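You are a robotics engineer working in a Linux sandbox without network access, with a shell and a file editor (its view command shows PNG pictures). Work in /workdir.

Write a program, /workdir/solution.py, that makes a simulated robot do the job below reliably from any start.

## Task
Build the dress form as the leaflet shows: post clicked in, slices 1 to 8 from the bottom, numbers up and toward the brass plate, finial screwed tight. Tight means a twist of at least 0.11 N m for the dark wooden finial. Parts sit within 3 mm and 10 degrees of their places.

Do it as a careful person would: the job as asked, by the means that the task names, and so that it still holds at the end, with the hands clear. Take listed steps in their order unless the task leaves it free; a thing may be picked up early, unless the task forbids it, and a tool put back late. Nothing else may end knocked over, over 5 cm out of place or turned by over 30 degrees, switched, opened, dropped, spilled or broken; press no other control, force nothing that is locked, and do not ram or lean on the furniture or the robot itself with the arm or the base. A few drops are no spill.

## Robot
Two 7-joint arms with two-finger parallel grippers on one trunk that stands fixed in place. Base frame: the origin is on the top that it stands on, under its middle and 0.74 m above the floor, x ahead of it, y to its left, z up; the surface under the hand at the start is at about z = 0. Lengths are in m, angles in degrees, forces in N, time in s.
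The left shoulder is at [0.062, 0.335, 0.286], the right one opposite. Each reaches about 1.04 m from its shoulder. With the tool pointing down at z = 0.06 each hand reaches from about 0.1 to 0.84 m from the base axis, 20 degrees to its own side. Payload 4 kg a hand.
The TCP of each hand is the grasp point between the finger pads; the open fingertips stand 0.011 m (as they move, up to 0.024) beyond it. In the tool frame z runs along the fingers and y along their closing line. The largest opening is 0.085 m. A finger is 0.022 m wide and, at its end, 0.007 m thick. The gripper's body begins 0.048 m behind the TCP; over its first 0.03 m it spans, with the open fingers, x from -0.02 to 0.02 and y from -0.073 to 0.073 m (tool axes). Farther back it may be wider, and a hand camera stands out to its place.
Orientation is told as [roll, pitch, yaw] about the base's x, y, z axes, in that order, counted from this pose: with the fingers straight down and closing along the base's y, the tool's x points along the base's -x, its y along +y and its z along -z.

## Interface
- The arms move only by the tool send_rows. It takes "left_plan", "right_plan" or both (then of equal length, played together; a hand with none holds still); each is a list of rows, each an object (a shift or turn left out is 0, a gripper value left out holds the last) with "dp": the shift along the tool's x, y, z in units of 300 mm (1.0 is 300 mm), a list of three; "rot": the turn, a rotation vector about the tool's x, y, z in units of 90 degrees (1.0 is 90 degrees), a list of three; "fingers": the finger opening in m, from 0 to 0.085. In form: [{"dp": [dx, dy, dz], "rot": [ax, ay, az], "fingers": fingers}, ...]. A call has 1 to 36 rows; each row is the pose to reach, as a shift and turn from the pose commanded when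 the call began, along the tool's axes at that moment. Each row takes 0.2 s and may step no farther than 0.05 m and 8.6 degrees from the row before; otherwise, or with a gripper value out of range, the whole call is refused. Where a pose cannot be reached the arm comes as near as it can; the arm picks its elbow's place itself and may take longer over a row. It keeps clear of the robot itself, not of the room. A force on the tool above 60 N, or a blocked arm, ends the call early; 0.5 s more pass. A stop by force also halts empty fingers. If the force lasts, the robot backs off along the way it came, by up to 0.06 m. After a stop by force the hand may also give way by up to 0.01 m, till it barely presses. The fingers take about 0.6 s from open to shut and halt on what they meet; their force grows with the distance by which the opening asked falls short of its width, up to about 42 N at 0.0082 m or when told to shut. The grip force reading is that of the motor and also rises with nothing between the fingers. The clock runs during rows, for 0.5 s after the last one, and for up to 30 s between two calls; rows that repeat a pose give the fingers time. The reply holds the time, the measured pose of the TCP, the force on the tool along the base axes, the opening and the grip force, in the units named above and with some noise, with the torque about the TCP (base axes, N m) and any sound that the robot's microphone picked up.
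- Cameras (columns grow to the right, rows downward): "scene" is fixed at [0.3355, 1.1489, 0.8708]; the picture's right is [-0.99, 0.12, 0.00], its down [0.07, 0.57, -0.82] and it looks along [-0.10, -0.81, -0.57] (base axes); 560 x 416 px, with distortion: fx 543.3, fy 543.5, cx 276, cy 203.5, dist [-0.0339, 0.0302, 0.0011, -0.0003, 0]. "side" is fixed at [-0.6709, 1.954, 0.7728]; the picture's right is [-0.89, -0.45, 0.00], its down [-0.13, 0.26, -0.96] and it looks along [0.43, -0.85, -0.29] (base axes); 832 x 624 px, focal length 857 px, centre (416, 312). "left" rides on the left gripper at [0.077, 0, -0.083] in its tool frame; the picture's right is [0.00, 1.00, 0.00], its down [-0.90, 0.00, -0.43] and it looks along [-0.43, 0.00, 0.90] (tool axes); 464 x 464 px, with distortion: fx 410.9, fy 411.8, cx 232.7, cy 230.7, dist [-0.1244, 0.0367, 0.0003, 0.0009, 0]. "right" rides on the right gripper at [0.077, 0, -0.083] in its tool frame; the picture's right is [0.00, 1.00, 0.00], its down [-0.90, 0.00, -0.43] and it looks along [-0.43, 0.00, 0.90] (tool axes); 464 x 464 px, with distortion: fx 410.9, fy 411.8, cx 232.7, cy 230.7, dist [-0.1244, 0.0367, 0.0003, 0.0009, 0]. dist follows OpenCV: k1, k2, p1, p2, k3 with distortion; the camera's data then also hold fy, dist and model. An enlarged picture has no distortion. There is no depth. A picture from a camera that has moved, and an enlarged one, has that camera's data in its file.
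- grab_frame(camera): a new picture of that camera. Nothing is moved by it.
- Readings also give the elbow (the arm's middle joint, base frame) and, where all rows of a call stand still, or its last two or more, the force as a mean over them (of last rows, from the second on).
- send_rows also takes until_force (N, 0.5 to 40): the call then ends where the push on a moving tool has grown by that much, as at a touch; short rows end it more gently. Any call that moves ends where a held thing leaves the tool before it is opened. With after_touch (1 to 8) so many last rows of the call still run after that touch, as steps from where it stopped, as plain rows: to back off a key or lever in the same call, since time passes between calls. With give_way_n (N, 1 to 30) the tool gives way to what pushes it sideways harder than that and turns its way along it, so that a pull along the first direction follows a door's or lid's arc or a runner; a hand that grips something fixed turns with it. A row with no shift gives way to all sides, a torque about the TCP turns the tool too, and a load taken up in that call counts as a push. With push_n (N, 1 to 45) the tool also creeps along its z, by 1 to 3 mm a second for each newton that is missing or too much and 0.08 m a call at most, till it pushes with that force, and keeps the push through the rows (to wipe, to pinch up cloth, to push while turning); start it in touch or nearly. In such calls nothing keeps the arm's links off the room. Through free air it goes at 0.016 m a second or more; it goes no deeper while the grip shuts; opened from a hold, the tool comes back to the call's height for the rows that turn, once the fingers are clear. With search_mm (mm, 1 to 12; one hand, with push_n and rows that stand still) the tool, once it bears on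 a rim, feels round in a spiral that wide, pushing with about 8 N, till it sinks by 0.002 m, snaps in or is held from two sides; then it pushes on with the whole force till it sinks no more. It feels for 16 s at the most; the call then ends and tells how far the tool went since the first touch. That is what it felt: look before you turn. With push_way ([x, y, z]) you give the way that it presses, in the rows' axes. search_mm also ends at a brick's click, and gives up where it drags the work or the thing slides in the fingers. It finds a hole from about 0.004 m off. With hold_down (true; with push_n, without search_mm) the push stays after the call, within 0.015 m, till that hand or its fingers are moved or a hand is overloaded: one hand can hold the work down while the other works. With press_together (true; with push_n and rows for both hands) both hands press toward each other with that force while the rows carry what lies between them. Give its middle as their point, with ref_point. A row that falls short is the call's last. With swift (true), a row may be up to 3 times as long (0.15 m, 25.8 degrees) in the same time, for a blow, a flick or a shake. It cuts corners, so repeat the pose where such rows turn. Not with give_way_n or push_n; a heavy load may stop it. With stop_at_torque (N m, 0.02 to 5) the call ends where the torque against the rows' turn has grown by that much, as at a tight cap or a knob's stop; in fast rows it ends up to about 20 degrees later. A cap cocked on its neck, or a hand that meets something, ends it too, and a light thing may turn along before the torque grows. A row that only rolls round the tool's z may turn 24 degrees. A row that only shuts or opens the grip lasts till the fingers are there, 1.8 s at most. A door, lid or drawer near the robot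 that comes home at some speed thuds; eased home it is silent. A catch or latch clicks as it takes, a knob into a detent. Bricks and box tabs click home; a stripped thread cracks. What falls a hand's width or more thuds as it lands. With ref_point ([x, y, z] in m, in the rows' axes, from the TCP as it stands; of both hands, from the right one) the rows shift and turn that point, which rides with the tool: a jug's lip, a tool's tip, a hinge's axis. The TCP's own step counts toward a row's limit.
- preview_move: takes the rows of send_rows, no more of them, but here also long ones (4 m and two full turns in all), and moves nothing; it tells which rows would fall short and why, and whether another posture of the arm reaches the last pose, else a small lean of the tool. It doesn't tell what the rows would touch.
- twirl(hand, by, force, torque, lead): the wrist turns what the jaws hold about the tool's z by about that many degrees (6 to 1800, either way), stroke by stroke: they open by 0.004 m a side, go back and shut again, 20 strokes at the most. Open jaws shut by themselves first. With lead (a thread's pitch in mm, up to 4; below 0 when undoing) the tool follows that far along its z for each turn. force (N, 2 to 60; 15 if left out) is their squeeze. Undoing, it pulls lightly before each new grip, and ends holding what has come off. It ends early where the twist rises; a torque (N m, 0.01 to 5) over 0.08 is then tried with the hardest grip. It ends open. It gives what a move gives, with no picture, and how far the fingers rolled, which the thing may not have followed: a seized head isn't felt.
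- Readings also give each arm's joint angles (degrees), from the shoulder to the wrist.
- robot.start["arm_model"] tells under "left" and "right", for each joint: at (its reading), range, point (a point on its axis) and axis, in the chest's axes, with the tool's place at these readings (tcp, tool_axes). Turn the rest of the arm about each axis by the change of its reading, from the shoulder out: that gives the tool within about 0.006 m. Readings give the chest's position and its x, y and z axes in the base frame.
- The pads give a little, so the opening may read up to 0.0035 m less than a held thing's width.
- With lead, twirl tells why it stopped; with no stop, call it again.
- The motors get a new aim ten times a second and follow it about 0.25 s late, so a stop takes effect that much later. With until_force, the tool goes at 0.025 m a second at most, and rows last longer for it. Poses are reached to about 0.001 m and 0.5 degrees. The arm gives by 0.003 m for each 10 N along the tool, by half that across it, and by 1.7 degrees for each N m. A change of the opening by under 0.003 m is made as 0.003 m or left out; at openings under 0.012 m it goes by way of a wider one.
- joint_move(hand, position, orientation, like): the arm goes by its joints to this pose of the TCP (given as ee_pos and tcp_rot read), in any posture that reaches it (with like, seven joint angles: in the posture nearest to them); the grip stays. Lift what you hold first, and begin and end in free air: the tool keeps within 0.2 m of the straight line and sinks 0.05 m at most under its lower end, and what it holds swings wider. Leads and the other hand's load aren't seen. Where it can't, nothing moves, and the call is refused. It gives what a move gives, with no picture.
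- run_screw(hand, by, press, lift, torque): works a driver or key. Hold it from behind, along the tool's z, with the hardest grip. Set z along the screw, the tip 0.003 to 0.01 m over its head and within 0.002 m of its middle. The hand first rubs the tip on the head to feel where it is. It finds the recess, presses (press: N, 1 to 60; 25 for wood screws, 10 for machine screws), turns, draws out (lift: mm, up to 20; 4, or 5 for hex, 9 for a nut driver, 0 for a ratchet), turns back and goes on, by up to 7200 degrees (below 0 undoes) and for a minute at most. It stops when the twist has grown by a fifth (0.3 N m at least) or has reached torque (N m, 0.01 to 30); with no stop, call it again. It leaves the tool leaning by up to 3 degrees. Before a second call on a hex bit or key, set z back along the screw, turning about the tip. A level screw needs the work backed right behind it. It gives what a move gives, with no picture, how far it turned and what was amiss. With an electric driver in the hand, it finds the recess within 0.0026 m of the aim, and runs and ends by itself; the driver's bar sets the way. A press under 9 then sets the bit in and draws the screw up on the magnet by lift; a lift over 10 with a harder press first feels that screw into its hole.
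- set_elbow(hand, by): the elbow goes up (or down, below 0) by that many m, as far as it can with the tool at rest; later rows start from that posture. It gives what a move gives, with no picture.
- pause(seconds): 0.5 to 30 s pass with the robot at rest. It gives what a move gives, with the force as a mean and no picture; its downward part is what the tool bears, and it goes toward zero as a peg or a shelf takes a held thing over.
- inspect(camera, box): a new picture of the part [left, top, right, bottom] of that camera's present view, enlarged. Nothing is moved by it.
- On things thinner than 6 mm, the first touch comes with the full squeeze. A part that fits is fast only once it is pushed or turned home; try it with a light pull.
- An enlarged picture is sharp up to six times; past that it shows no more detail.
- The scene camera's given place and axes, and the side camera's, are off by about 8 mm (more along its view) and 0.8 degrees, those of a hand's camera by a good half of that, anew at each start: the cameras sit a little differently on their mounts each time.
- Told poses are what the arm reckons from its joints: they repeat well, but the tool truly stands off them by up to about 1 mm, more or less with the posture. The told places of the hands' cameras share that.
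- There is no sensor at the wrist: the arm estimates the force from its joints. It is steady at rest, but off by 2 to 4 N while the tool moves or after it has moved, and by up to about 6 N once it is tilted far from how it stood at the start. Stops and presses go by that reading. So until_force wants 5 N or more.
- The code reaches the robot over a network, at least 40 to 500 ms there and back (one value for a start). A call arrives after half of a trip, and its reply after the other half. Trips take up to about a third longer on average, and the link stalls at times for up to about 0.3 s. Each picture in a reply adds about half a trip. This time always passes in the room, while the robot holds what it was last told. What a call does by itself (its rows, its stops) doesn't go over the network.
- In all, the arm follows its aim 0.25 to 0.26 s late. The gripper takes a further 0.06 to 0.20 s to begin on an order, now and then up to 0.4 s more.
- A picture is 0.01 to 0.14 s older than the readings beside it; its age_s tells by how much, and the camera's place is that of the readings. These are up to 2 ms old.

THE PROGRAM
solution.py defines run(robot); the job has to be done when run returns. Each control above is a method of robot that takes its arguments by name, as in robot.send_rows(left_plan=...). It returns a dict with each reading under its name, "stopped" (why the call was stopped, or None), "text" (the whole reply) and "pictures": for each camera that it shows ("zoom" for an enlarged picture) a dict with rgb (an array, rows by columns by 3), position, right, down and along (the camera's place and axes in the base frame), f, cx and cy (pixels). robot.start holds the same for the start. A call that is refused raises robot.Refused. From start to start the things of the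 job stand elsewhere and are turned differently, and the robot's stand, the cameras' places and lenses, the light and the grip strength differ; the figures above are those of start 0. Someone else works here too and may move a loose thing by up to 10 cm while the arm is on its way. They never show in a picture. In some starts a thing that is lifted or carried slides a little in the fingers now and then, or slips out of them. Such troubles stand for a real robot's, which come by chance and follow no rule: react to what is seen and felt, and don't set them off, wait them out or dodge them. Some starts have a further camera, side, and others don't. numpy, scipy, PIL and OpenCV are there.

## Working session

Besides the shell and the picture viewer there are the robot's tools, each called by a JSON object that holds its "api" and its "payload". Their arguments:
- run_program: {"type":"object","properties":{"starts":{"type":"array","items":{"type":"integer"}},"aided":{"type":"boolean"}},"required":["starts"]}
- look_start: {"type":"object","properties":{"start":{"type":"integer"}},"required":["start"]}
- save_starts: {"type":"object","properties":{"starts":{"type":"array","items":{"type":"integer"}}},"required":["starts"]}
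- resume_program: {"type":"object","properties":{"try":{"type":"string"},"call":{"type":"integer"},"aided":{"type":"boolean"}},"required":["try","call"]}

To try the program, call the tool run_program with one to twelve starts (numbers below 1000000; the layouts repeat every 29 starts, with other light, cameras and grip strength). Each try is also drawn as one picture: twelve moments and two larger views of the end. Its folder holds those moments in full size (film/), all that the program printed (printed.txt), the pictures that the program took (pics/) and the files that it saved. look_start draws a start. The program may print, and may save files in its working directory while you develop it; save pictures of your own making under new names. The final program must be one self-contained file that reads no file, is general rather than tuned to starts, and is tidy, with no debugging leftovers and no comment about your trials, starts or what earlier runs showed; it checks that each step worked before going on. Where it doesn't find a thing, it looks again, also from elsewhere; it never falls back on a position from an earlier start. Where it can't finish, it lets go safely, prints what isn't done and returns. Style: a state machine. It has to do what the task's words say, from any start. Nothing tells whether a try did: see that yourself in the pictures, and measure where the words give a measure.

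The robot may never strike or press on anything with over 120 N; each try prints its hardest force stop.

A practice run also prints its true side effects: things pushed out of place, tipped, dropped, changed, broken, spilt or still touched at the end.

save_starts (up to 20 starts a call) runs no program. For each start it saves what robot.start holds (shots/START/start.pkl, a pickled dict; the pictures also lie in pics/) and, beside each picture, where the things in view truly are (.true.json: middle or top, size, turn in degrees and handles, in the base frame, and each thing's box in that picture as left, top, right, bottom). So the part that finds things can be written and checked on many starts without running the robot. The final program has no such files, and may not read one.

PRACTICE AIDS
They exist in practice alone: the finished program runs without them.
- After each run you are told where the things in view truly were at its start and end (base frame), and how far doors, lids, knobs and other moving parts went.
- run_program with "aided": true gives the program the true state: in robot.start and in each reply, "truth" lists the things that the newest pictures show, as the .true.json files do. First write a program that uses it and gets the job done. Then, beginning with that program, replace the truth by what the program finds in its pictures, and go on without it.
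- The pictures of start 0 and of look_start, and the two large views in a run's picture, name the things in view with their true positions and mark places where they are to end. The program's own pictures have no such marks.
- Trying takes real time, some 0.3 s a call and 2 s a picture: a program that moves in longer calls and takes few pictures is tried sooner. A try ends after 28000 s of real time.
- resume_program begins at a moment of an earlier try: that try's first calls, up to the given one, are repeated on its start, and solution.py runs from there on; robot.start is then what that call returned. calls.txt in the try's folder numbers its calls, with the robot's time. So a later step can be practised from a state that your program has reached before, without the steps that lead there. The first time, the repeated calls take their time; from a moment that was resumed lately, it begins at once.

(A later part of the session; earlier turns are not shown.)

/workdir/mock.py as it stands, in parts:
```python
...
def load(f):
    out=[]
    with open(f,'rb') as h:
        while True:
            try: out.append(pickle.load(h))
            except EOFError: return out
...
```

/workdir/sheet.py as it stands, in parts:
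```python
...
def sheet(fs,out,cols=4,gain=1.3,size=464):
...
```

```bash
cd /workdir && ls -la && wc -l src/*.py && cat src/a_geometry.py src/b_kinematics.py
```

```text
total 88
drwxr-xr-x  9 agent agent  4096 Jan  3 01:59 .
drwxr-xr-x 22 root  root   4096 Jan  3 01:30 ..
drwxr-xr-x  2 agent agent  4096 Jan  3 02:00 __pycache__
-rw-r--r--  1 agent agent  2297 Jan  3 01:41 base0.py
-rw-r--r--  1 agent agent  2287 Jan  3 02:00 exp1.py
-rwxr-xr-x  1 agent agent   115 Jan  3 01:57 mk.sh
-rw-r--r--  1 agent agent  3230 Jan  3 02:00 mock.py
drwxr-xr-x  2 agent agent  4096 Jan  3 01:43 my
drwxr-xr-x  2 agent agent  4096 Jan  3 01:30 pics
drwxr-xr-x 24 agent agent  4096 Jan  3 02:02 runs
-rw-r--r--  1 agent agent  1064 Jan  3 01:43 sheet.py
drwxr-xr-x 36 agent agent  4096 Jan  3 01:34 shots
-rw-r--r--  1 agent agent 25738 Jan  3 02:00 solution.py
drwxr-xr-x  2 agent agent  4096 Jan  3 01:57 src
drwxr-xr-x  3 agent agent  4096 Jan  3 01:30 start0
-rw-r--r--  1 agent agent  1200 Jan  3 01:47 t_kin.py
  124 src/a_geometry.py
  131 src/b_kinematics.py
  177 src/c_arm.py
   44 src/d_camera.py
   25 src/dev.py
  501 total
import itertools
from dataclasses import dataclass, field

import cv2
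import numpy as np
from scipy import ndimage
from scipy.sparse.csgraph import dijkstra
from scipy.spatial.transform import Rotation

# --------------------------------------------------------------------------------------------------------------
# Geometry. Lengths are in metres, angles in degrees, poses are 4 x 4 matrices in the base frame.
# --------------------------------------------------------------------------------------------------------------

MM = 0.001
X, Y, Z = np.eye(3)
TOOL_DOWN = np.diag([-1.0, 1.0, -1.0])


class Trouble(Exception):
    """A step did not work out."""


def unit(v):
    return v / np.maximum(np.linalg.norm(v, axis=-1, keepdims=True), 1e-12)


def turn(axis, degrees):
    """Rotation matrices about an axis, for one angle or an array of them."""
    angle = np.radians(degrees)[..., None, None]
    cross = np.cross(np.eye(3), axis)
    return np.eye(3) + np.sin(angle) * cross + (1 - np.cos(angle)) * (cross @ cross)


def pose(axes=np.eye(3), place=(0, 0, 0)):
    result = np.eye(4)
    result[:3, :3], result[:3, 3] = axes, place
    return result


def shifted(frame, by):
    return pose(place=by) @ frame


def inverse(frame):
    return pose(frame[:3, :3].T, -frame[:3, :3].T @ frame[:3, 3])


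def apply(frame, points):
    return np.asarray(points, float) @ frame[:3, :3].T + frame[:3, 3]


def rotation_vector(axes):
    return Rotation.from_matrix(axes).as_rotvec(degrees=True)


def from_rotation_vector(vector):
    return Rotation.from_rotvec(vector, degrees=True).as_matrix()


def angle_between(a, b):
    return float(np.degrees(np.arccos(np.clip(unit(a) @ unit(b), -1, 1))))


def heading(vector):
    return float(np.degrees(np.arctan2(vector[1], vector[0])))


def direction(degrees):
    return turn(Z, degrees) @ X


def axes_along(z, x_hint=X):
    """Axes with the given z, and x as near to the hint as it can be."""
    z = unit(np.asarray(z, float))
    if abs(z @ unit(x_hint)) > 0.999:
        x_hint = np.roll(x_hint, 1)
    y = unit(np.cross(z, x_hint))
    return np.column_stack([np.cross(y, z), y, z])


def hand_axes(azimuth, lean):
    """Tool axes with the wrist leaning toward the azimuth; a positive lean brings the camera over the fingers."""
    return turn(Z, azimuth) @ turn(Y, lean) @ TOOL_DOWN


def between(start, end, share):
    """The pose at that share of the straight way between two poses."""
    swing = rotation_vector(start[:3, :3].T @ end[:3, :3])
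    place = start[:3, 3] + share * (end[:3, 3] - start[:3, 3])
    return pose(start[:3, :3] @ from_rotation_vector(share * swing), place)


@dataclass
class Solid:
    """A box about the origin of its frame; rounding its upright edges makes it a cylinder or an oval."""
    frame: np.ndarray
    half: tuple
    rounding: float = 0.0


def distances(points, solids):
    """The distance of each point from the nearest of the solids, negative inside."""
    flat = points.reshape(-1, 3)
    nearest = np.full(len(flat), 1.0)
    for solid in solids:
        out = np.abs((flat - solid.frame[:3, 3]) @ solid.frame[:3, :3]) - solid.half
        a, b, up = out[:, 0] + solid.rounding, out[:, 1] + solid.rounding, out[:, 2]
        side = np.hypot(np.maximum(a, 0), np.maximum(b, 0)) + np.minimum(np.maximum(a, b), 0) - solid.rounding
        gap = np.hypot(np.maximum(side, 0), np.maximum(up, 0)) + np.minimum(np.maximum(side, up), 0)
        nearest = np.minimum(nearest, gap)
    return nearest.reshape(points.shape[:-1])


def rod(start, end, radius):
    start, end = np.asarray(start, float), np.asarray(end, float)
    length = np.linalg.norm(end - start)
    return Solid(pose(axes_along(end - start), (start + end) / 2), (radius, radius, length / 2), radius)


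def barrier(point, normal):
    """Everything behind a plane."""
    normal = np.asarray(normal, float)
    return Solid(pose(axes_along(normal), np.asarray(point) - 2 * normal), (4, 4, 2))


# --------------------------------------------------------------------------------------------------------------
# The robot's shape and kinematics
# --------------------------------------------------------------------------------------------------------------

WIDEST = 0.085
CAMERA_PLACE = np.array([0.077, 0.0, -0.083])
CAMERA_LEAN = 25.6
MAST = [rod((0.05, 0, 0), (-0.11, 0, 0.85), 0.03), Solid(pose(place=(0.04, 0, 0.03)), (0.09, 0.06, 0.045))]
SWIVELS = np.arange(-80.0, 81.0, 16.0)
JOINT_MARGIN = 7.0
LINK_MARGIN = 0.015


def tip_reach(opening):
    """How far the fingertips stand beyond the TCP."""
    return 0.024 - 0.057 + np.sqrt(0.057 ** 2 - (0.005 + 0.369 * opening) ** 2)


def hand_balls(opening):
    """Balls (x, y, z, radius; tool frame) that fill the gripper, its cameras and the wrist."""
    tip, half = tip_reach(opening), opening / 2
    balls = []
    for side in (-1, 1):
        for x in (-0.008, 0.0, 0.008):
            balls += [(x, side * (half + 0.0035), tip - back, 0.0038) for back in (0.0035, 0.010)]
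        for x in (-0.005, 0.005):
            balls += [(x, side * (half + 0.007), tip - back, 0.007) for back in (0.016, 0.027, 0.038)]
        balls += [(0, side * (half + 0.016), tip - 0.052, 0.014), (0, side * (half / 2 + 0.032), -0.058, 0.017),
                  (0, side * (half / 6 + 0.049), -0.083, 0.018), (0, side * 0.018, -0.072, 0.021),
                  (0.060, side * 0.029, -0.157, 0.023)]
        balls += [(x, side * 0.008, z, 0.011) for x in (-0.045,) for z in (-0.095, -0.114)]
        balls += [(0.088, side * 0.006, -0.095, 0.010), (0.091, side * 0.006, -0.108, 0.010)]
    balls += [(0, 0, -0.066, 0.019), (0, 0, -0.095, 0.024), (0.076, 0, -0.103, 0.015), (0.060, 0, -0.157, 0.023)]
    balls += [(0, 0, z, 0.040) for z in (-0.135, -0.165, -0.195, -0.225)]
    return np.array(balls)


def ball_gaps(frames, balls, solids):
    """The least gap between the solids and the balls, for each of the frames that carry the balls."""
    centres = np.einsum('nij,kj->nki', frames[:, :3, :3], balls[:, :3]) + frames[:, None, :3, 3]
    return (distances(centres, solids) - balls[:, 3]).min(axis=1)


def euler_zyz(axes, flip):
    first = np.arctan2(flip * axes[..., 1, 2], flip * axes[..., 0, 2])
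    second = flip * np.arccos(np.clip(axes[..., 2, 2], -1, 1))
    third = np.arctan2(flip * axes[..., 2, 1], -flip * axes[..., 2, 0])
    return np.degrees(np.stack([first, second, third], axis=-1))


class Kinematics:
    """Forward and inverse kinematics of one arm, for whole arrays of postures at once."""

    def __init__(self, model, chest):
        self.limits = np.array(model['range'], float)
        self.axes = unit(np.array(model['axis']) @ chest[:3, :3].T)
        self.points = apply(chest, model['point'])
        self.tool = chest @ pose(np.array(model['tool_axes']).T, model['tcp'])
        tool, points, axes = self.forward(-np.array(model['at'])[None])
        self.tool, self.points, self.axes = tool[0], points[0], axes[0]
        self.signs = np.sign([axis[1 if i % 2 else 2] for i, axis in enumerate(self.axes)])
        self.shoulder = np.append(self.points[0, :2], self.points[1, 2])
        self.upper, self.fore = self.points[3, 2] - self.points[1, 2], self.points[5, 2] - self.points[3, 2]
        self.hand = self.tool[2, 3] - self.points[5, 2]
        self.column = rod(self.shoulder * (1, 1, 0), self.shoulder + 0.04 * Z, 0.05)

    def forward(self, joints):
        """Tool poses, and the points and axes of the joints."""
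        axes, place = np.tile(np.eye(3), (len(joints), 1, 1)), np.zeros((len(joints), 3))
        joint_points, joint_axes = [], []
        for axis, point, angle in zip(self.axes, self.points, joints.T):
            joint_points.append(axes @ point + place)
            joint_axes.append(axes @ axis)
            axes = axes @ turn(axis, angle)
            place = joint_points[-1] - axes @ point
        tool = np.tile(np.eye(4), (len(joints), 1, 1))
        tool[:, :3, :3], tool[:, :3, 3] = axes @ self.tool[:3, :3], axes @ self.tool[:3, 3] + place
        return tool, np.stack(joint_points, axis=1), np.stack(joint_axes, axis=1)

    def postures(self, frames):
        """Joint angles [frame, way, joint] for each way to hold elbow, shoulder and wrist; NaN where there are none."""
        ways = np.array(list(itertools.product(SWIVELS, (1, -1), (1, -1))))
        goals = np.repeat(frames, len(ways), axis=0)
        swivel, shoulder_flip, wrist_flip = np.tile(ways, (len(frames), 1)).T
        wrist = goals[:, :3, 3] - self.hand * goals[:, :3, 2]
        for _ in range(3):
            joints = self._solve(wrist, goals[:, :3, :3], np.radians(swivel), shoulder_flip, wrist_flip)
            miss = goals[:, :3, 3] - self.forward(joints)[0][:, :3, 3]
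            wrist = wrist + miss
        joints[(np.linalg.norm(miss, axis=1) > 0.006) | (self.slack(joints) < JOINT_MARGIN)] = np.nan
        return joints.reshape(len(frames), len(ways), 7)

    def _solve(self, wrist, tool_axes, swivel, shoulder_flip, wrist_flip):
        line = unit(wrist - self.shoulder)
        span = np.clip(np.linalg.norm(wrist - self.shoulder, axis=1), 0.15, self.upper + self.fore - 0.004)[:, None]
        sideways = unit(np.cross(Z, line))
        outward = np.cos(swivel)[:, None] * np.cross(line, sideways) + np.sin(swivel)[:, None] * sideways
        along = (span ** 2 + self.upper ** 2 - self.fore ** 2) / (2 * span)
        elbow = along * line + np.sqrt(self.upper ** 2 - along ** 2) * outward
        upper, fore = unit(elbow), unit(span * line - elbow)
        hinge = self.signs[3] * unit(np.cross(upper, fore))
        bend = self.signs[3] * np.degrees(np.arccos(np.clip((upper * fore).sum(axis=1), -1, 1)))
        upper_axes = np.stack([np.cross(hinge, upper), hinge, upper], axis=2)
        wrist_axes = (upper_axes @ turn(Y, bend)).transpose(0, 2, 1) @ tool_axes @ self.tool[:3, :3].T
        return self.signs * np.column_stack([euler_zyz(upper_axes, shoulder_flip), bend,
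                                             euler_zyz(wrist_axes, wrist_flip)])

    def slack(self, joints):
        return np.minimum(joints - self.limits[:, 0], self.limits[:, 1] - joints).min(axis=-1)

    def gaps(self, joints, solids):
        """Tool poses, and the least gap between the arm's links and the solids or the robot itself."""
        tool, points, _ = self.forward(joints)
        shoulder, elbow, wrist = points[:, 1, None], points[:, 3, None], points[:, 5, None]
        share = np.linspace(0, 1, 8)[:, None]
        upper, fore = shoulder + share[3:] * (elbow - shoulder), elbow + share * (wrist - elbow)
        hand = wrist + share * (tool[:, None, :3, 3] - wrist)
        links = distances(np.concatenate([upper, fore, hand[:, :3]], axis=1), solids + MAST) - 0.052
        column = distances(np.concatenate([fore[:, 5:], hand], axis=1), [self.column]) - 0.06
        folded = np.linalg.norm(upper[:, :, None] - hand[:, None, 2:], axis=3) - 0.12
        return tool, np.minimum.reduce([links.min(axis=1), column.min(axis=1), folded.min(axis=(1, 2))])

    def solids(self, joints):
        """The arm as an obstacle for the other one."""
        tool, points, _ = (value[0] for value in self.forward(joints[None]))
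        shoulder, elbow, wrist = points[1], points[3], points[5]
        hand = Solid(tool @ pose(place=(0.022, 0, -0.078)), (0.082, 0.076, 0.102), 0.04)
        return [self.column, hand] + [rod(a - 0.04 * unit(b - a), b + 0.04 * unit(b - a), 0.055) for a, b in
                                      ((shoulder, elbow), (elbow, wrist), (wrist, apply(tool, (0, 0, -0.18))))]
```

```bash
cd /workdir && cat src/c_arm.py src/d_camera.py src/dev.py exp1.py mock.py sheet.py mk.sh
```

```text
# --------------------------------------------------------------------------------------------------------------
# Moving an arm and taking its pictures
# --------------------------------------------------------------------------------------------------------------

ROUTE_MARGIN = 0.03


class Link:
    """The robot's controls, and the newest readings."""

    def __init__(self, robot):
        self.robot, self.readings = robot, robot.start

    def call(self, control, **arguments):
        try:
            reply = getattr(self.robot, control)(**arguments)
        except self.robot.Refused as refusal:
            raise Trouble(f'{control} was refused: {refusal}') from None
        if 'left_ee_pos' in reply:
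            self.readings = reply
        return reply


class Arm:
    def __init__(self, link, name):
        start = link.readings
        self.link, self.name = link, name
        self.kinematics = Kinematics(start['arm_model'][name],
                                     pose(np.array(start['chest axes']).T, start['chest position']))
        self.camera = Camera(link, name, self.tool)
        self.aim = self.tool
        self.load = np.zeros((0, 4))
        self.parked = False

    def reading(self, what):
        return np.array(self.link.readings[f'{self.name}_{what}'])

    @property
    def tool(self):
        swing = Rotation.from_euler('xyz', self.reading('tcp_rot'), degrees=True).as_matrix()
        return pose(swing @ TOOL_DOWN, self.reading('ee_pos'))

    @property
    def joints(self):
        return self.reading('joint angles')

    @property
    def opening(self):
        return float(self.reading('width'))

    @property
    def balls(self):
        return np.vstack([hand_balls(self.opening), self.load])

    def glide(self, *goals, step=0.03, opening=None, rest=0, **options):
        """Go through the poses along straight lines. Returns the reply."""
        frames, last = [], self.aim
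        for goal in goals:
            swing = np.linalg.norm(rotation_vector(last[:3, :3].T @ goal[:3, :3]))
            count = int(np.ceil(max(np.linalg.norm(goal[:3, 3] - last[:3, 3]) / step, swing / 8, 1)))
            frames += [between(last, goal, (i + 1) / count) for i in range(count)]
            last = goal
        frames += [last] * rest
        self.parked = False
        for first in range(0, len(frames), 36):
            chunk, rows = frames[first:first + 36], []
            for frame in chunk:
                change = inverse(self.aim) @ frame
                rows.append({'dp': (change[:3, 3] / 0.3).tolist(), 'rot': (rotation_vector(change[:3, :3]) / 90).tolist()})
                if opening is not None:
                    rows[-1]['fingers'] = float(np.clip(opening, 0, WIDEST))
            reply = self.link.call('send_rows', **{f'{self.name}_plan': rows}, **options)
            fell_short = 'out of reach' in reply['text']
            self.aim = self.tool if reply['stopped'] or fell_short or 'push_n' in options else chunk[-1]
            if fell_short:
                raise Trouble(f'the {self.name} hand fell short of its goal')
            if reply['stopped']:
                break
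        return reply

    def grip(self, opening):
        return self.glide(self.aim, opening=opening)

    def gaps(self, joints, solids, balls):
        tool, links = self.kinematics.gaps(joints, solids)
        return np.minimum(links, ball_gaps(tool, balls, solids + MAST + [self.kinematics.column]))

    def rate_postures(self, paths, solids):
        """For each straight-line path [path, frame]: the cost of each posture that can follow it, and its joints."""
        joints = self.kinematics.postures(paths.reshape(-1, 4, 4)).reshape(*paths.shape[:2], -1, 7)
        jumps = np.abs(np.diff(joints, axis=1)).max(axis=(1, 3), initial=0)
        usable = np.isfinite(joints).all(axis=(1, 3)) & (jumps < 70)
        cost = np.full(usable.shape, np.inf)
        chosen = joints.transpose(0, 2, 1, 3)[usable]
        if len(chosen):
            gap = self.kinematics.gaps(chosen.reshape(-1, 7), solids)[1].reshape(chosen.shape[:2]).min(axis=1)
            slack = self.kinematics.slack(chosen).min(axis=1)
            straight = np.abs(chosen[..., [3, 5]]).min(axis=(1, 2))
            swivel = np.repeat(SWIVELS, 4)[np.nonzero(usable)[1]]
            rating = (0.5 * np.abs(swivel) + 4 * np.maximum(22 - slack, 0) + 1500 * np.maximum(0.06 - gap, 0)
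                      + 3 * np.maximum(30 - straight, 0) + 60 * (chosen[:, 0, 1] < -20))
            cost[usable] = np.where(gap > LINK_MARGIN, rating, np.inf)
        return cost, joints[:, 0]

    def effort(self, joints, start=None):
        change = np.abs(np.nan_to_num(joints) - (self.joints if start is None else start))
        return 0.35 * change.max(axis=-1) + 0.05 * change.sum(axis=-1)

    def travel(self, paths, solids):
        """Go round the solids to the beginning of whichever of the paths suits the arm best. Returns its index."""
        paths = np.array(paths)
        cost, joints = self.rate_postures(paths, solids)
        cost += self.effort(joints)
        cost[ball_gaps(paths[:, 0], self.balls, solids) < 0.004] = np.inf
        for flat in np.argsort(cost, axis=None)[:6]:
            index, way = np.unravel_index(flat, cost.shape)
            route = self.route(joints[index, way], solids) if np.isfinite(cost[index, way]) else None
            if route is not None:
                self.follow(route, paths[index, 0])
                return int(index)
        raise Trouble(f'no clear way for the {self.name} arm')

    def route(self, goal, solids):
        """The shortest chain of postures to the goal whose legs are clear, from a random roadmap."""
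        start, balls, limits = self.joints, self.balls, self.kinematics.limits
        needed = min(ROUTE_MARGIN, self.gaps(np.array([start, goal]), solids, balls).min() - 0.004)

        def clear(a, b):
            steps = np.linspace(a, b, int(np.abs(b - a).max() / 2) + 2)
            return all(self.gaps(part, solids, balls).min() >= needed for part in (steps[::6], steps))

        if clear(start, goal):
            return [start, goal]
        random = np.random.default_rng(len(solids))
        nodes = start + random.uniform(-0.1, 1.1, (500, 1)) * (goal - start)
        nodes += random.normal(size=nodes.shape) * random.uniform(6, 35, (500, 1))
        nodes = np.clip(nodes, limits[:, 0] + JOINT_MARGIN, limits[:, 1] - JOINT_MARGIN)
        nodes = np.vstack([start, goal, nodes[self.gaps(nodes, solids, balls) > ROUTE_MARGIN + 0.02][:120]])
        length = 8 + np.linalg.norm(nodes[:, None] - nodes, axis=2) ** 1.15
        known = set()
        for _ in range(250):
            cost, before = dijkstra(length, indices=0, return_predecessors=True)
            if not np.isfinite(cost[1]):
                break
            chain = [1]
            while chain[0] != 0:
                chain.insert(0, before[chain[0]])
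            for leg in zip(chain, chain[1:]):
                if leg not in known and not clear(*nodes[list(leg)]):
                    length[leg] = length[leg[::-1]] = np.inf
                    break
                known.add(leg)
            else:
                return list(nodes[chain])
        return None

    def follow(self, route, goal):
        """Go along the route by the joints, in hops that stay close to straight lines."""
        hops, legs = [], list(zip(route, route[1:]))
        while legs:
            a, b = legs.pop(0)
            track = self.kinematics.forward(np.linspace(a, b, 9))[0][:, :3, 3]
            bulge = np.linalg.norm(track - np.linspace(track[0], track[-1], 9), axis=1).max()
            if bulge > 0.1 or track[:, 2].min() < track[[0, -1], 2].min() - 0.025:
                legs[:0] = [(a, (a + b) / 2), ((a + b) / 2, b)]
            else:
                hops.append(b)
        self.parked = False
        for frame, joints in zip([*self.kinematics.forward(np.array(hops))[0][:-1], goal], hops):
            angles = Rotation.from_matrix(frame[:3, :3] @ TOOL_DOWN).as_euler('xyz', degrees=True)
            reply = self.link.call('joint_move', hand=self.name, position=frame[:3, 3].tolist(),
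                                   orientation=angles.tolist(), like=joints.tolist())
            self.aim = self.tool if reply['stopped'] else frame
            if reply['stopped']:
                raise Trouble(f'the {self.name} arm was stopped: {reply["stopped"]}')


class Camera:
    """A hand's camera. Its correction is the calibrated pose on the mount, in the frame that the robot tells."""

    def __init__(self, link, name, tool):
        self.link, self.name = link, name
        self.lens = link.readings['pictures'][name]
        self.told_mount = inverse(tool) @ told_frame(self.lens)
        self.correction = np.eye(4)

    @property
    def mount(self):
        return self.told_mount @ self.correction

    def viewpoint(self, point, distance, axes):
        """The tool pose with these axes from which the camera has the point in the middle of its picture."""
        return pose(axes, point - axes @ apply(self.mount, (0, 0, distance)))

    def shoot(self, tool=None, point=None, radius=None):
        """A picture without distortion: of the whole view, or enlarged about a point."""
        size = self.lens['rgb'].shape[0]
        box = np.array([0, 0, size, size])
        if point is not None:
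            local = apply(inverse(tool @ self.mount), point)
            slope = local[:2] / max(local[2], 0.01)
            middle = self.lens['f'] * slope * (1 + self.lens['dist'][0] * min(slope @ slope, 0.6))
            half = np.clip(self.lens['f'] * radius / max(local[2], 0.01), 36, size / 2)
            middle = np.clip(middle + (self.lens['cx'], self.lens['cy']), half, size - half)
            box = np.concatenate([middle - half, middle + half])
        reply = self.link.call('inspect', camera=self.name, box=[int(round(edge)) for edge in box])
        return Picture(reply['pictures']['zoom'], self)


def told_frame(data):
    axes = np.column_stack([data['right'], data['down'], data['along']])
    return pose(Rotation.from_matrix(axes).as_matrix(), data['position'])


class Picture:
    def __init__(self, data, camera):
        self.camera, self.told = camera, told_frame(data)
        self.rgb = np.asarray(data['rgb'])
        self.focal, self.centre = data['f'], np.array([data['cx'], data['cy']])


import pickle, time, os
np.set_printoptions(precision=4, suppress=True, linewidth=200)
class Spy:
    def __init__(s, robot):
        s.r = robot; s.start = robot.start; s.Refused = robot.Refused; s.n = 0
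        s.f = open('log.pkl', 'wb'); pickle.dump(('start', {}, robot.start), s.f)
    def note(s, *a):
        pickle.dump(('note', {}, a), s.f); s.f.flush()
    def __getattr__(s, name):
        def call(**k):
            try: r = getattr(s.r, name)(**k)
            except s.Refused as e:
                print('   REFUSED', name, e); raise
            s.n += 1
            pickle.dump((name, k, r), s.f); s.f.flush()
            if 'left_ee_pos' in r:
                h = k.get('hand') or ('left' if 'left_plan' in k else 'right')
                extra = [l for l in r['text'].split('\n') if not l.startswith(('t:', 'left_', 'right_', 'chest')) and 'joints allow' not in l]
                o = {a: b for a, b in k.items() if a not in ('hand', 'left_plan', 'right_plan', 'position', 'orientation', 'like')}
                if 'like' in k: o = 'dq %.0f' % np.abs(np.array(k['like']) - r[h + '_joint angles']).max()
                print('  ', s.n, name[:5], h[0], r['t'], r[h + '_ee_pos'], r[h + '_tcp_rot'], 'F', r[h + '_force'], 'T', r[h + '_torque'], 'w', r[h + '_width'], r[h + '_grasp_force'], 'q', [int(x) for x in r[h + '_joint angles']], o or '', extra or '')
            else: print('  ', s.n, name, k)
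            return r
        return call
def truth_of(robot):
    return robot.start.get('truth') or []
def run(robot):
    robot=Spy(robot); link=Link(robot)
    arms={h:Arm(link,h) for h in('left','right')}
    room=[barrier((0,0,0.045),Z),barrier((0.72,0,0),-X),barrier((0,-0.62,0),Y),barrier((0.50,0,0),unit(np.array([-0.826,0,0.563])))]
    def other(a): return arms['left' if a.name=='right' else 'right']
    extra=[]
    def solids(a): return room+extra+other(a).kinematics.solids(other(a).joints)
    def park(a):
        s=1 if a.name=='left' else -1
        a.travel([[pose(hand_axes(180,45)@turn(Z,r),(0.36,s*0.42,0.54))] for r in range(0,360,30)],solids(a))
    T=truth_of(robot)
    foot=[t for t in T if 'foot' in t['name']][0]['centre']
    room[2]=barrier((0,foot[1]-0.68,0),Y)
    for t in T:
        if 'metal post' in t['name'] and t['tilt']<20: extra.append(rod(np.array(t['centre'])-0.12*Z,np.array(t['centre'])+0.12*Z,0.02))
    def look(a,c,dist,rad,axes,tag):
        try:
            c=np.array(c)
            a.travel([[a.camera.viewpoint(c,dist,ax)] for ax in axes],solids(a))
            robot.note(tag); a.camera.shoot(a.tool,c,rad)
        except Trouble as e: print('skip',tag,e)
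    park(arms['right'])
    for h,ys in (('left',(0.42,0.13)),('right',(-0.16,-0.45))):
        a=arms[h]; a.grip(0.002)
        for y in ys:
            a.travel([[a.camera.viewpoint(np.array([0.38,y,0]),0.52,hand_axes(180,CAMERA_LEAN))]],solids(a))
            robot.note('survey'); a.camera.shoot()
        a.grip(0.085)
        s=1 if h=='left' else -1
        for az,lean,d in ((180,25.6,0.34),(-s*90,0,0.26),(0,25.6,0.24),(s*90,50,0.26),(s*90,0,0.26)):
            look(a,foot,d,0.075,[hand_axes(az,lean)],'foot')
        for t in T:
            c=t['centre']
            if (c[1]>foot[1])!=(h=='left') or any(w in t['name'] for w in('leaflet','board','foot')): continue
            down=[hand_axes(az,CAMERA_LEAN) for az in range(0,360,30)]
            if 'post' in t['name']: look(a,c,0.36 if t['tilt']>20 else 0.4,0.15,down,t)
            elif 'slice' in t['name']: look(a,c,0.24,0.065,down,t)
            else:
                look(a,c,0.22,0.04,down,t)
                az=heading(a.tool[:3,0])+180
                look(a,c,0.22,0.04,[hand_axes(az+d,0) for d in(-30,0,30)],t)
        if h=='left': park(a)
"""Kinematic stand-in for the robot, for checking plans offline."""
import pickle, numpy as np, copy
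def load(f):
    out=[]
    with open(f,'rb') as h:
        while True:
            try: out.append(pickle.load(h))
            except EOFError: return out
def truth(start):
    import glob,json
    th={}
    for f in glob.glob(f'/workdir/shots/{start}/pics/*.true.json'):
        for t in json.load(open(f))['things']: th[(t['name'],tuple(t['centre']))]=t
    return list(th.values())
class Mock:
    class Refused(Exception): pass
    def __init__(s,G,start):
        s.G=G; s.start=pickle.load(open(f'/workdir/shots/{start}/start.pkl','rb'))
        s.start['truth']=truth(start)
        st=s.start; chest=G['pose'](np.array(st['chest axes']).T,st['chest position'])
        s.K={h:G['Kinematics'](st['arm_model'][h],chest) for h in('left','right')}
        s.q={h:np.array(st[h+'_joint angles']) for h in s.K}; s.w={h:0.085 for h in s.K}; s.t=0
        s.T={h:s.K[h].forward(s.q[h][None])[0][0] for h in s.K}
    def ik(s,h,T,q):
        G=s.G
        for _ in range(12):
            F,P,A=(v[0] for v in s.K[h].forward(q[None]))
            e=np.r_[T[:3,3]-F[:3,3],np.radians(G['rotation_vector'](T[:3,:3]@F[:3,:3].T))]
            J=np.vstack([np.cross(A,F[:3,3]-P).T,A.T])
            q=q+np.degrees(J.T@np.linalg.solve(J@J.T+1e-5*np.eye(6),e))
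            q=np.clip(q,*s.K[h].limits.T)
            if np.abs(e).max()<1e-5: break
        return q,np.abs(e).max()<2e-3
    def reply(s,text=''):
        G=s.G; r={'t':round(s.t,1),'stopped':None,'text':text,'pictures':{}}
        for h in s.K:
            T=s.T[h]
            r.update({h+'_ee_pos':T[:3,3].round(4).tolist(),h+'_tcp_rot':G['Rotation'].from_matrix(T[:3,:3]@G['TOOL_DOWN']).as_euler('xyz',degrees=True).round(1).tolist(),
              h+'_joint angles':s.q[h].round(1).tolist(),h+'_width':s.w[h],h+'_grasp_force':0,h+'_force':[0,0,0],h+'_torque':[0,0,0]})
        return r
    def joint_move(s,hand,position,orientation,like):
        G=s.G; T=G['pose'](G['Rotation'].from_euler('xyz',orientation,degrees=True).as_matrix()@G['TOOL_DOWN'],position)
        q,ok=s.ik(hand,T,np.array(like))
        if not ok: raise s.Refused('no ik')
        s.t+=0.85+np.abs(q-s.q[hand]).max()/19.6; s.q[hand]=q; s.T[hand]=T
        return s.reply()
    def send_rows(s,left_plan=None,right_plan=None,**k):
        G=s.G; h='left' if left_plan else 'right'; T0=s.T[h]
        for row in left_plan or right_plan:
            T=T0@G['pose'](G['from_rotation_vector'](np.array(row.get('rot',[0,0,0]))*90),np.array(row.get('dp',[0,0,0]))*0.3)
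            q,ok=s.ik(h,T,s.q[h]); s.t+=0.2
            if not ok: return s.reply('out of reach')
            s.q[h]=q; s.T[h]=T; s.w[h]=row.get('fingers',s.w[h])
        s.t+=0.5
        return s.reply()
    def inspect(s,camera,box): return {'pictures':{'zoom':s.start['pictures'][camera]},'text':''}
if __name__=='__main__':
    import sys,runpy,os,io,contextlib
    G=runpy.run_path('/workdir/solution.py'); os.chdir('/tmp')
    for st in sys.argv[1:]:
        m=Mock(G,int(st))
        if len(sys.argv)>2:
            with contextlib.redirect_stdout(io.StringIO()): G['run'](m)
        else: G['run'](m)
        print(st,'t',m.t)
import cv2,numpy as np,glob,sys
def sheet(fs,out,cols=4,gain=1.3,size=464):
    ims=[]
    for f in fs:
        im=cv2.imread(f) if isinstance(f,str) else f
        im=np.clip(im*gain,0,255).astype('uint8')
        s=size/max(im.shape[:2]); im=cv2.resize(im,None,fx=s,fy=s,interpolation=cv2.INTER_AREA if s<1 else cv2.INTER_CUBIC)
        o=np.zeros((size,size,3),'uint8'); o[:im.shape[0],:im.shape[1]]=im[:size,:size]
        if isinstance(f,str): cv2.putText(o,f.split('/')[-1][:-4],(5,15),0,0.5,(0,255,255),1)
        ims.append(o)
    while len(ims)%cols: ims.append(ims[0]*0)
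    cv2.imwrite(out,np.vstack([np.hstack(ims[i:i+cols]) for i in range(0,len(ims),cols)]))
if __name__=='__main__':
    d=glob.glob(f'runs/{sys.argv[1]}*')[0]
    fs=[f for f in sorted(glob.glob(d+'/pics/*.png')) if '/000_' not in f]
    a=int(sys.argv[2]) if len(sys.argv)>2 else 0; b=int(sys.argv[3]) if len(sys.argv)>3 else a+12
    print(len(fs))
    sheet(fs[a:b],'my/sheet.png',cols=int(sys.argv[4]) if len(sys.argv)>4 else 4,size=int(sys.argv[5]) if len(sys.argv)>5 else 400)
#!/bin/bash
cd /workdir; cat src/[a-z]_*.py src/dev.py $1 > solution.py; python3 -m py_compile solution.py && date
```

```bash
cd /workdir && cat > v1.py <<'EOF'
import mock, cv2, numpy as np, sys
from sheet import sheet
def pics(st):
    L=mock.load(f'runs/008_start{st}/log.pkl'); out=[]; tag=None; last=None
    for n,k,r in L:
        if n=='note': tag=r[0]
        elif n=='inspect': out.append((tag,k,r['pictures']['zoom'],last))
        elif 'left_ee_pos' in r: last=r
    return L[0][2],out
if __name__=='__main__':
    ims=[]
    for st in sys.argv[2:]:
        s,P=pics(st)
        for tag,k,z,l in P:
            name=tag if isinstance(tag,str) else tag['name']
            if any(w in name for w in sys.argv[1].split(',')): ims.append(np.asarray(z['rgb'])[...,::-1].copy())
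    print(len(ims))
    sheet(ims,'my/sheet.png',cols=4 if 'survey' in sys.argv[1] else 5,gain=1.0,size=464 if 'survey' in sys.argv[1] else 340)
EOF
python3 v1.py survey 1 3 8; ls runs
```

```text
12
002_start1
004_start0
005_start0
006_start0
007_start1
007_start10
007_start11
007_start12
007_start2
007_start3
007_start4
007_start5
007_start6
007_start7
007_start8
007_start9
008_start1
008_start16
008_start17
008_start3
008_start8
008_start9
```

View /workdir/my/sheet.png

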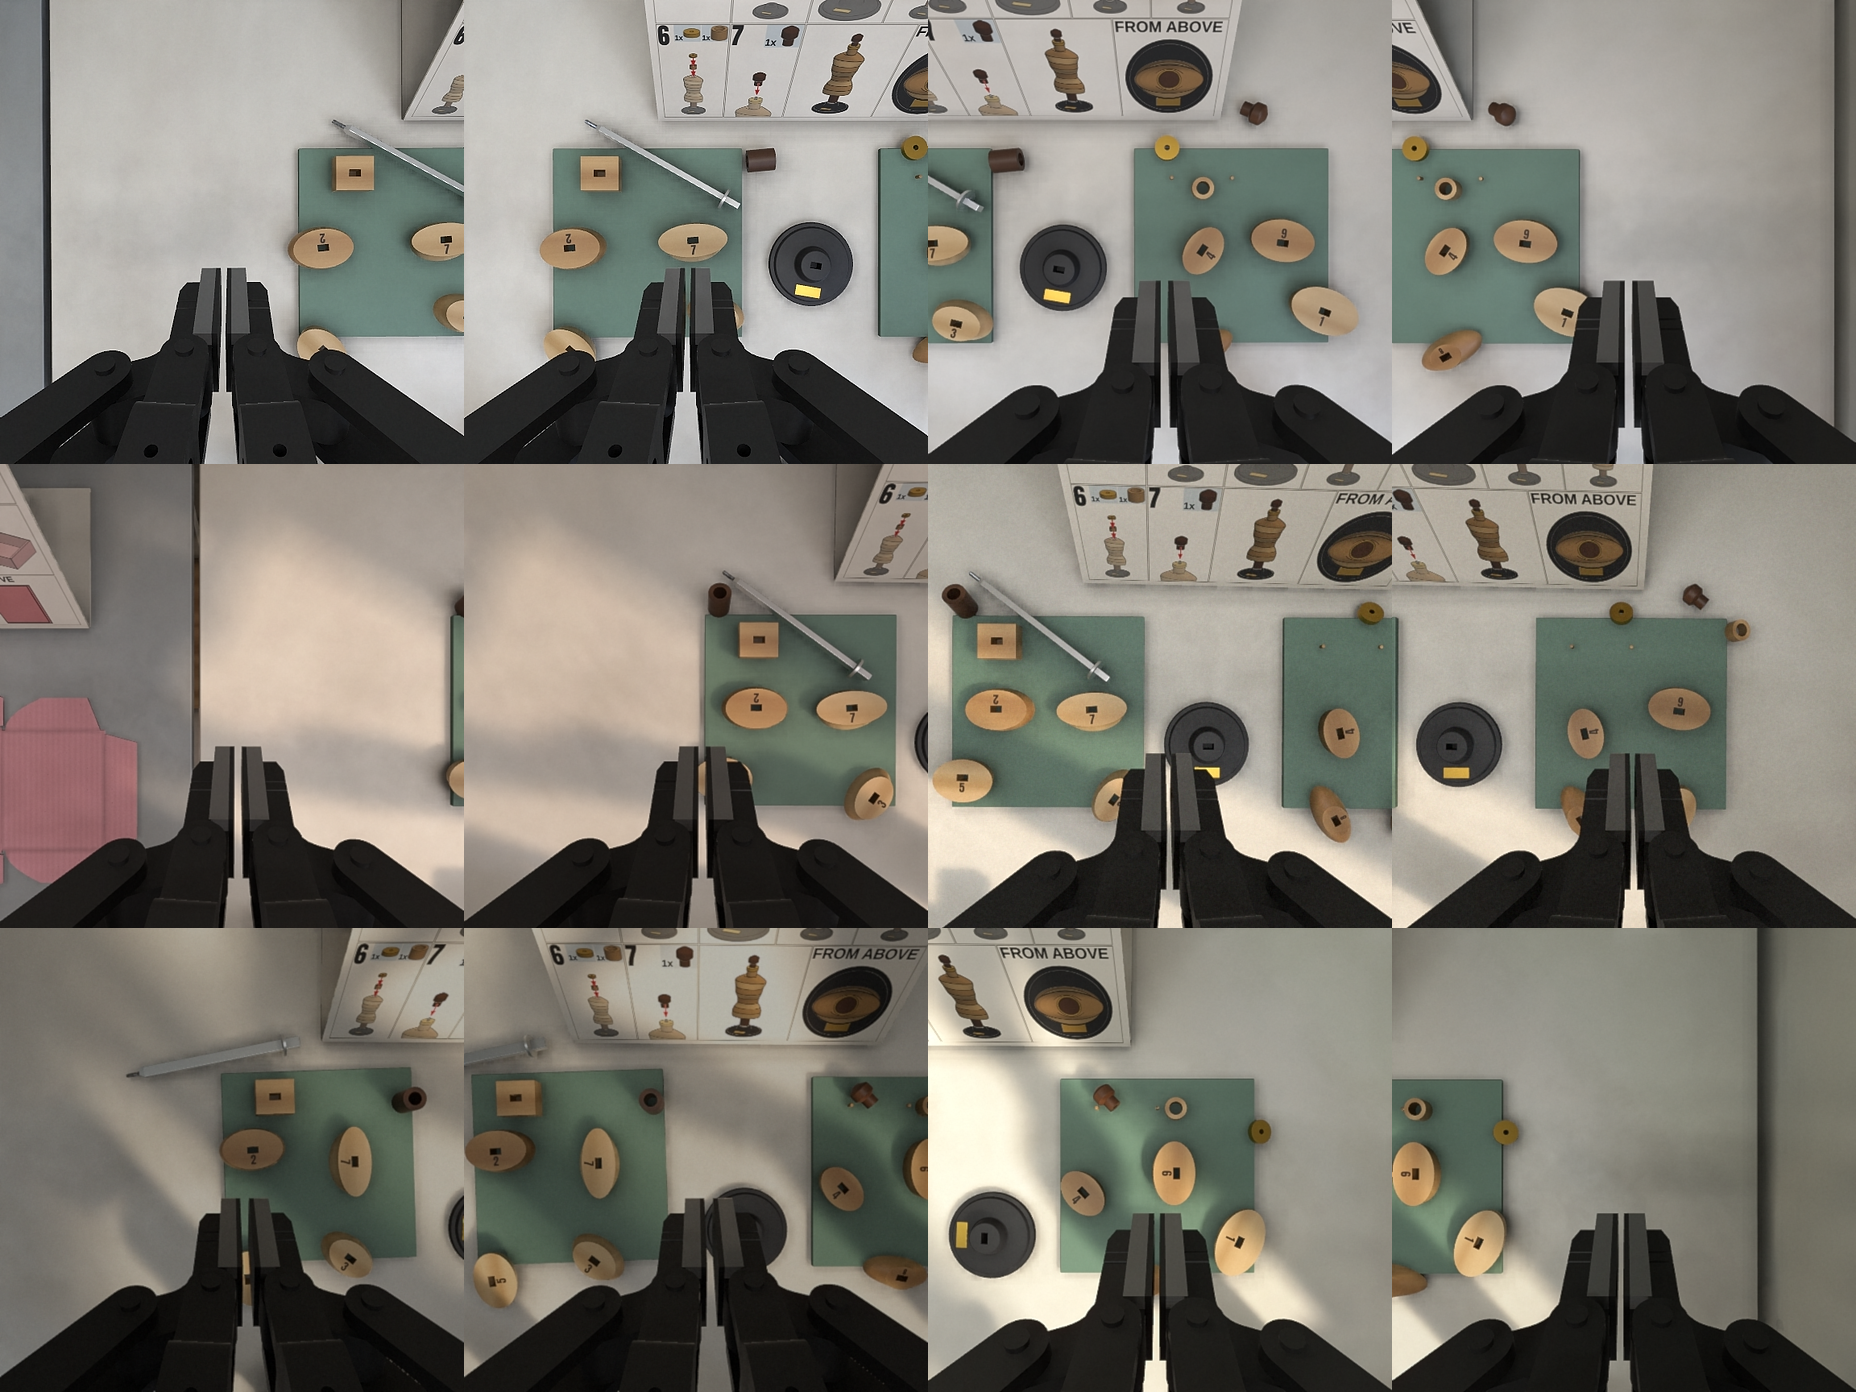

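```bash
cd /workdir && python3 v1.py foot 8 17 && cp my/sheet.png my/s1.png && python3 v1.py slice 3 8 && cp my/sheet.png my/s2.png
```

```text
16
16
```

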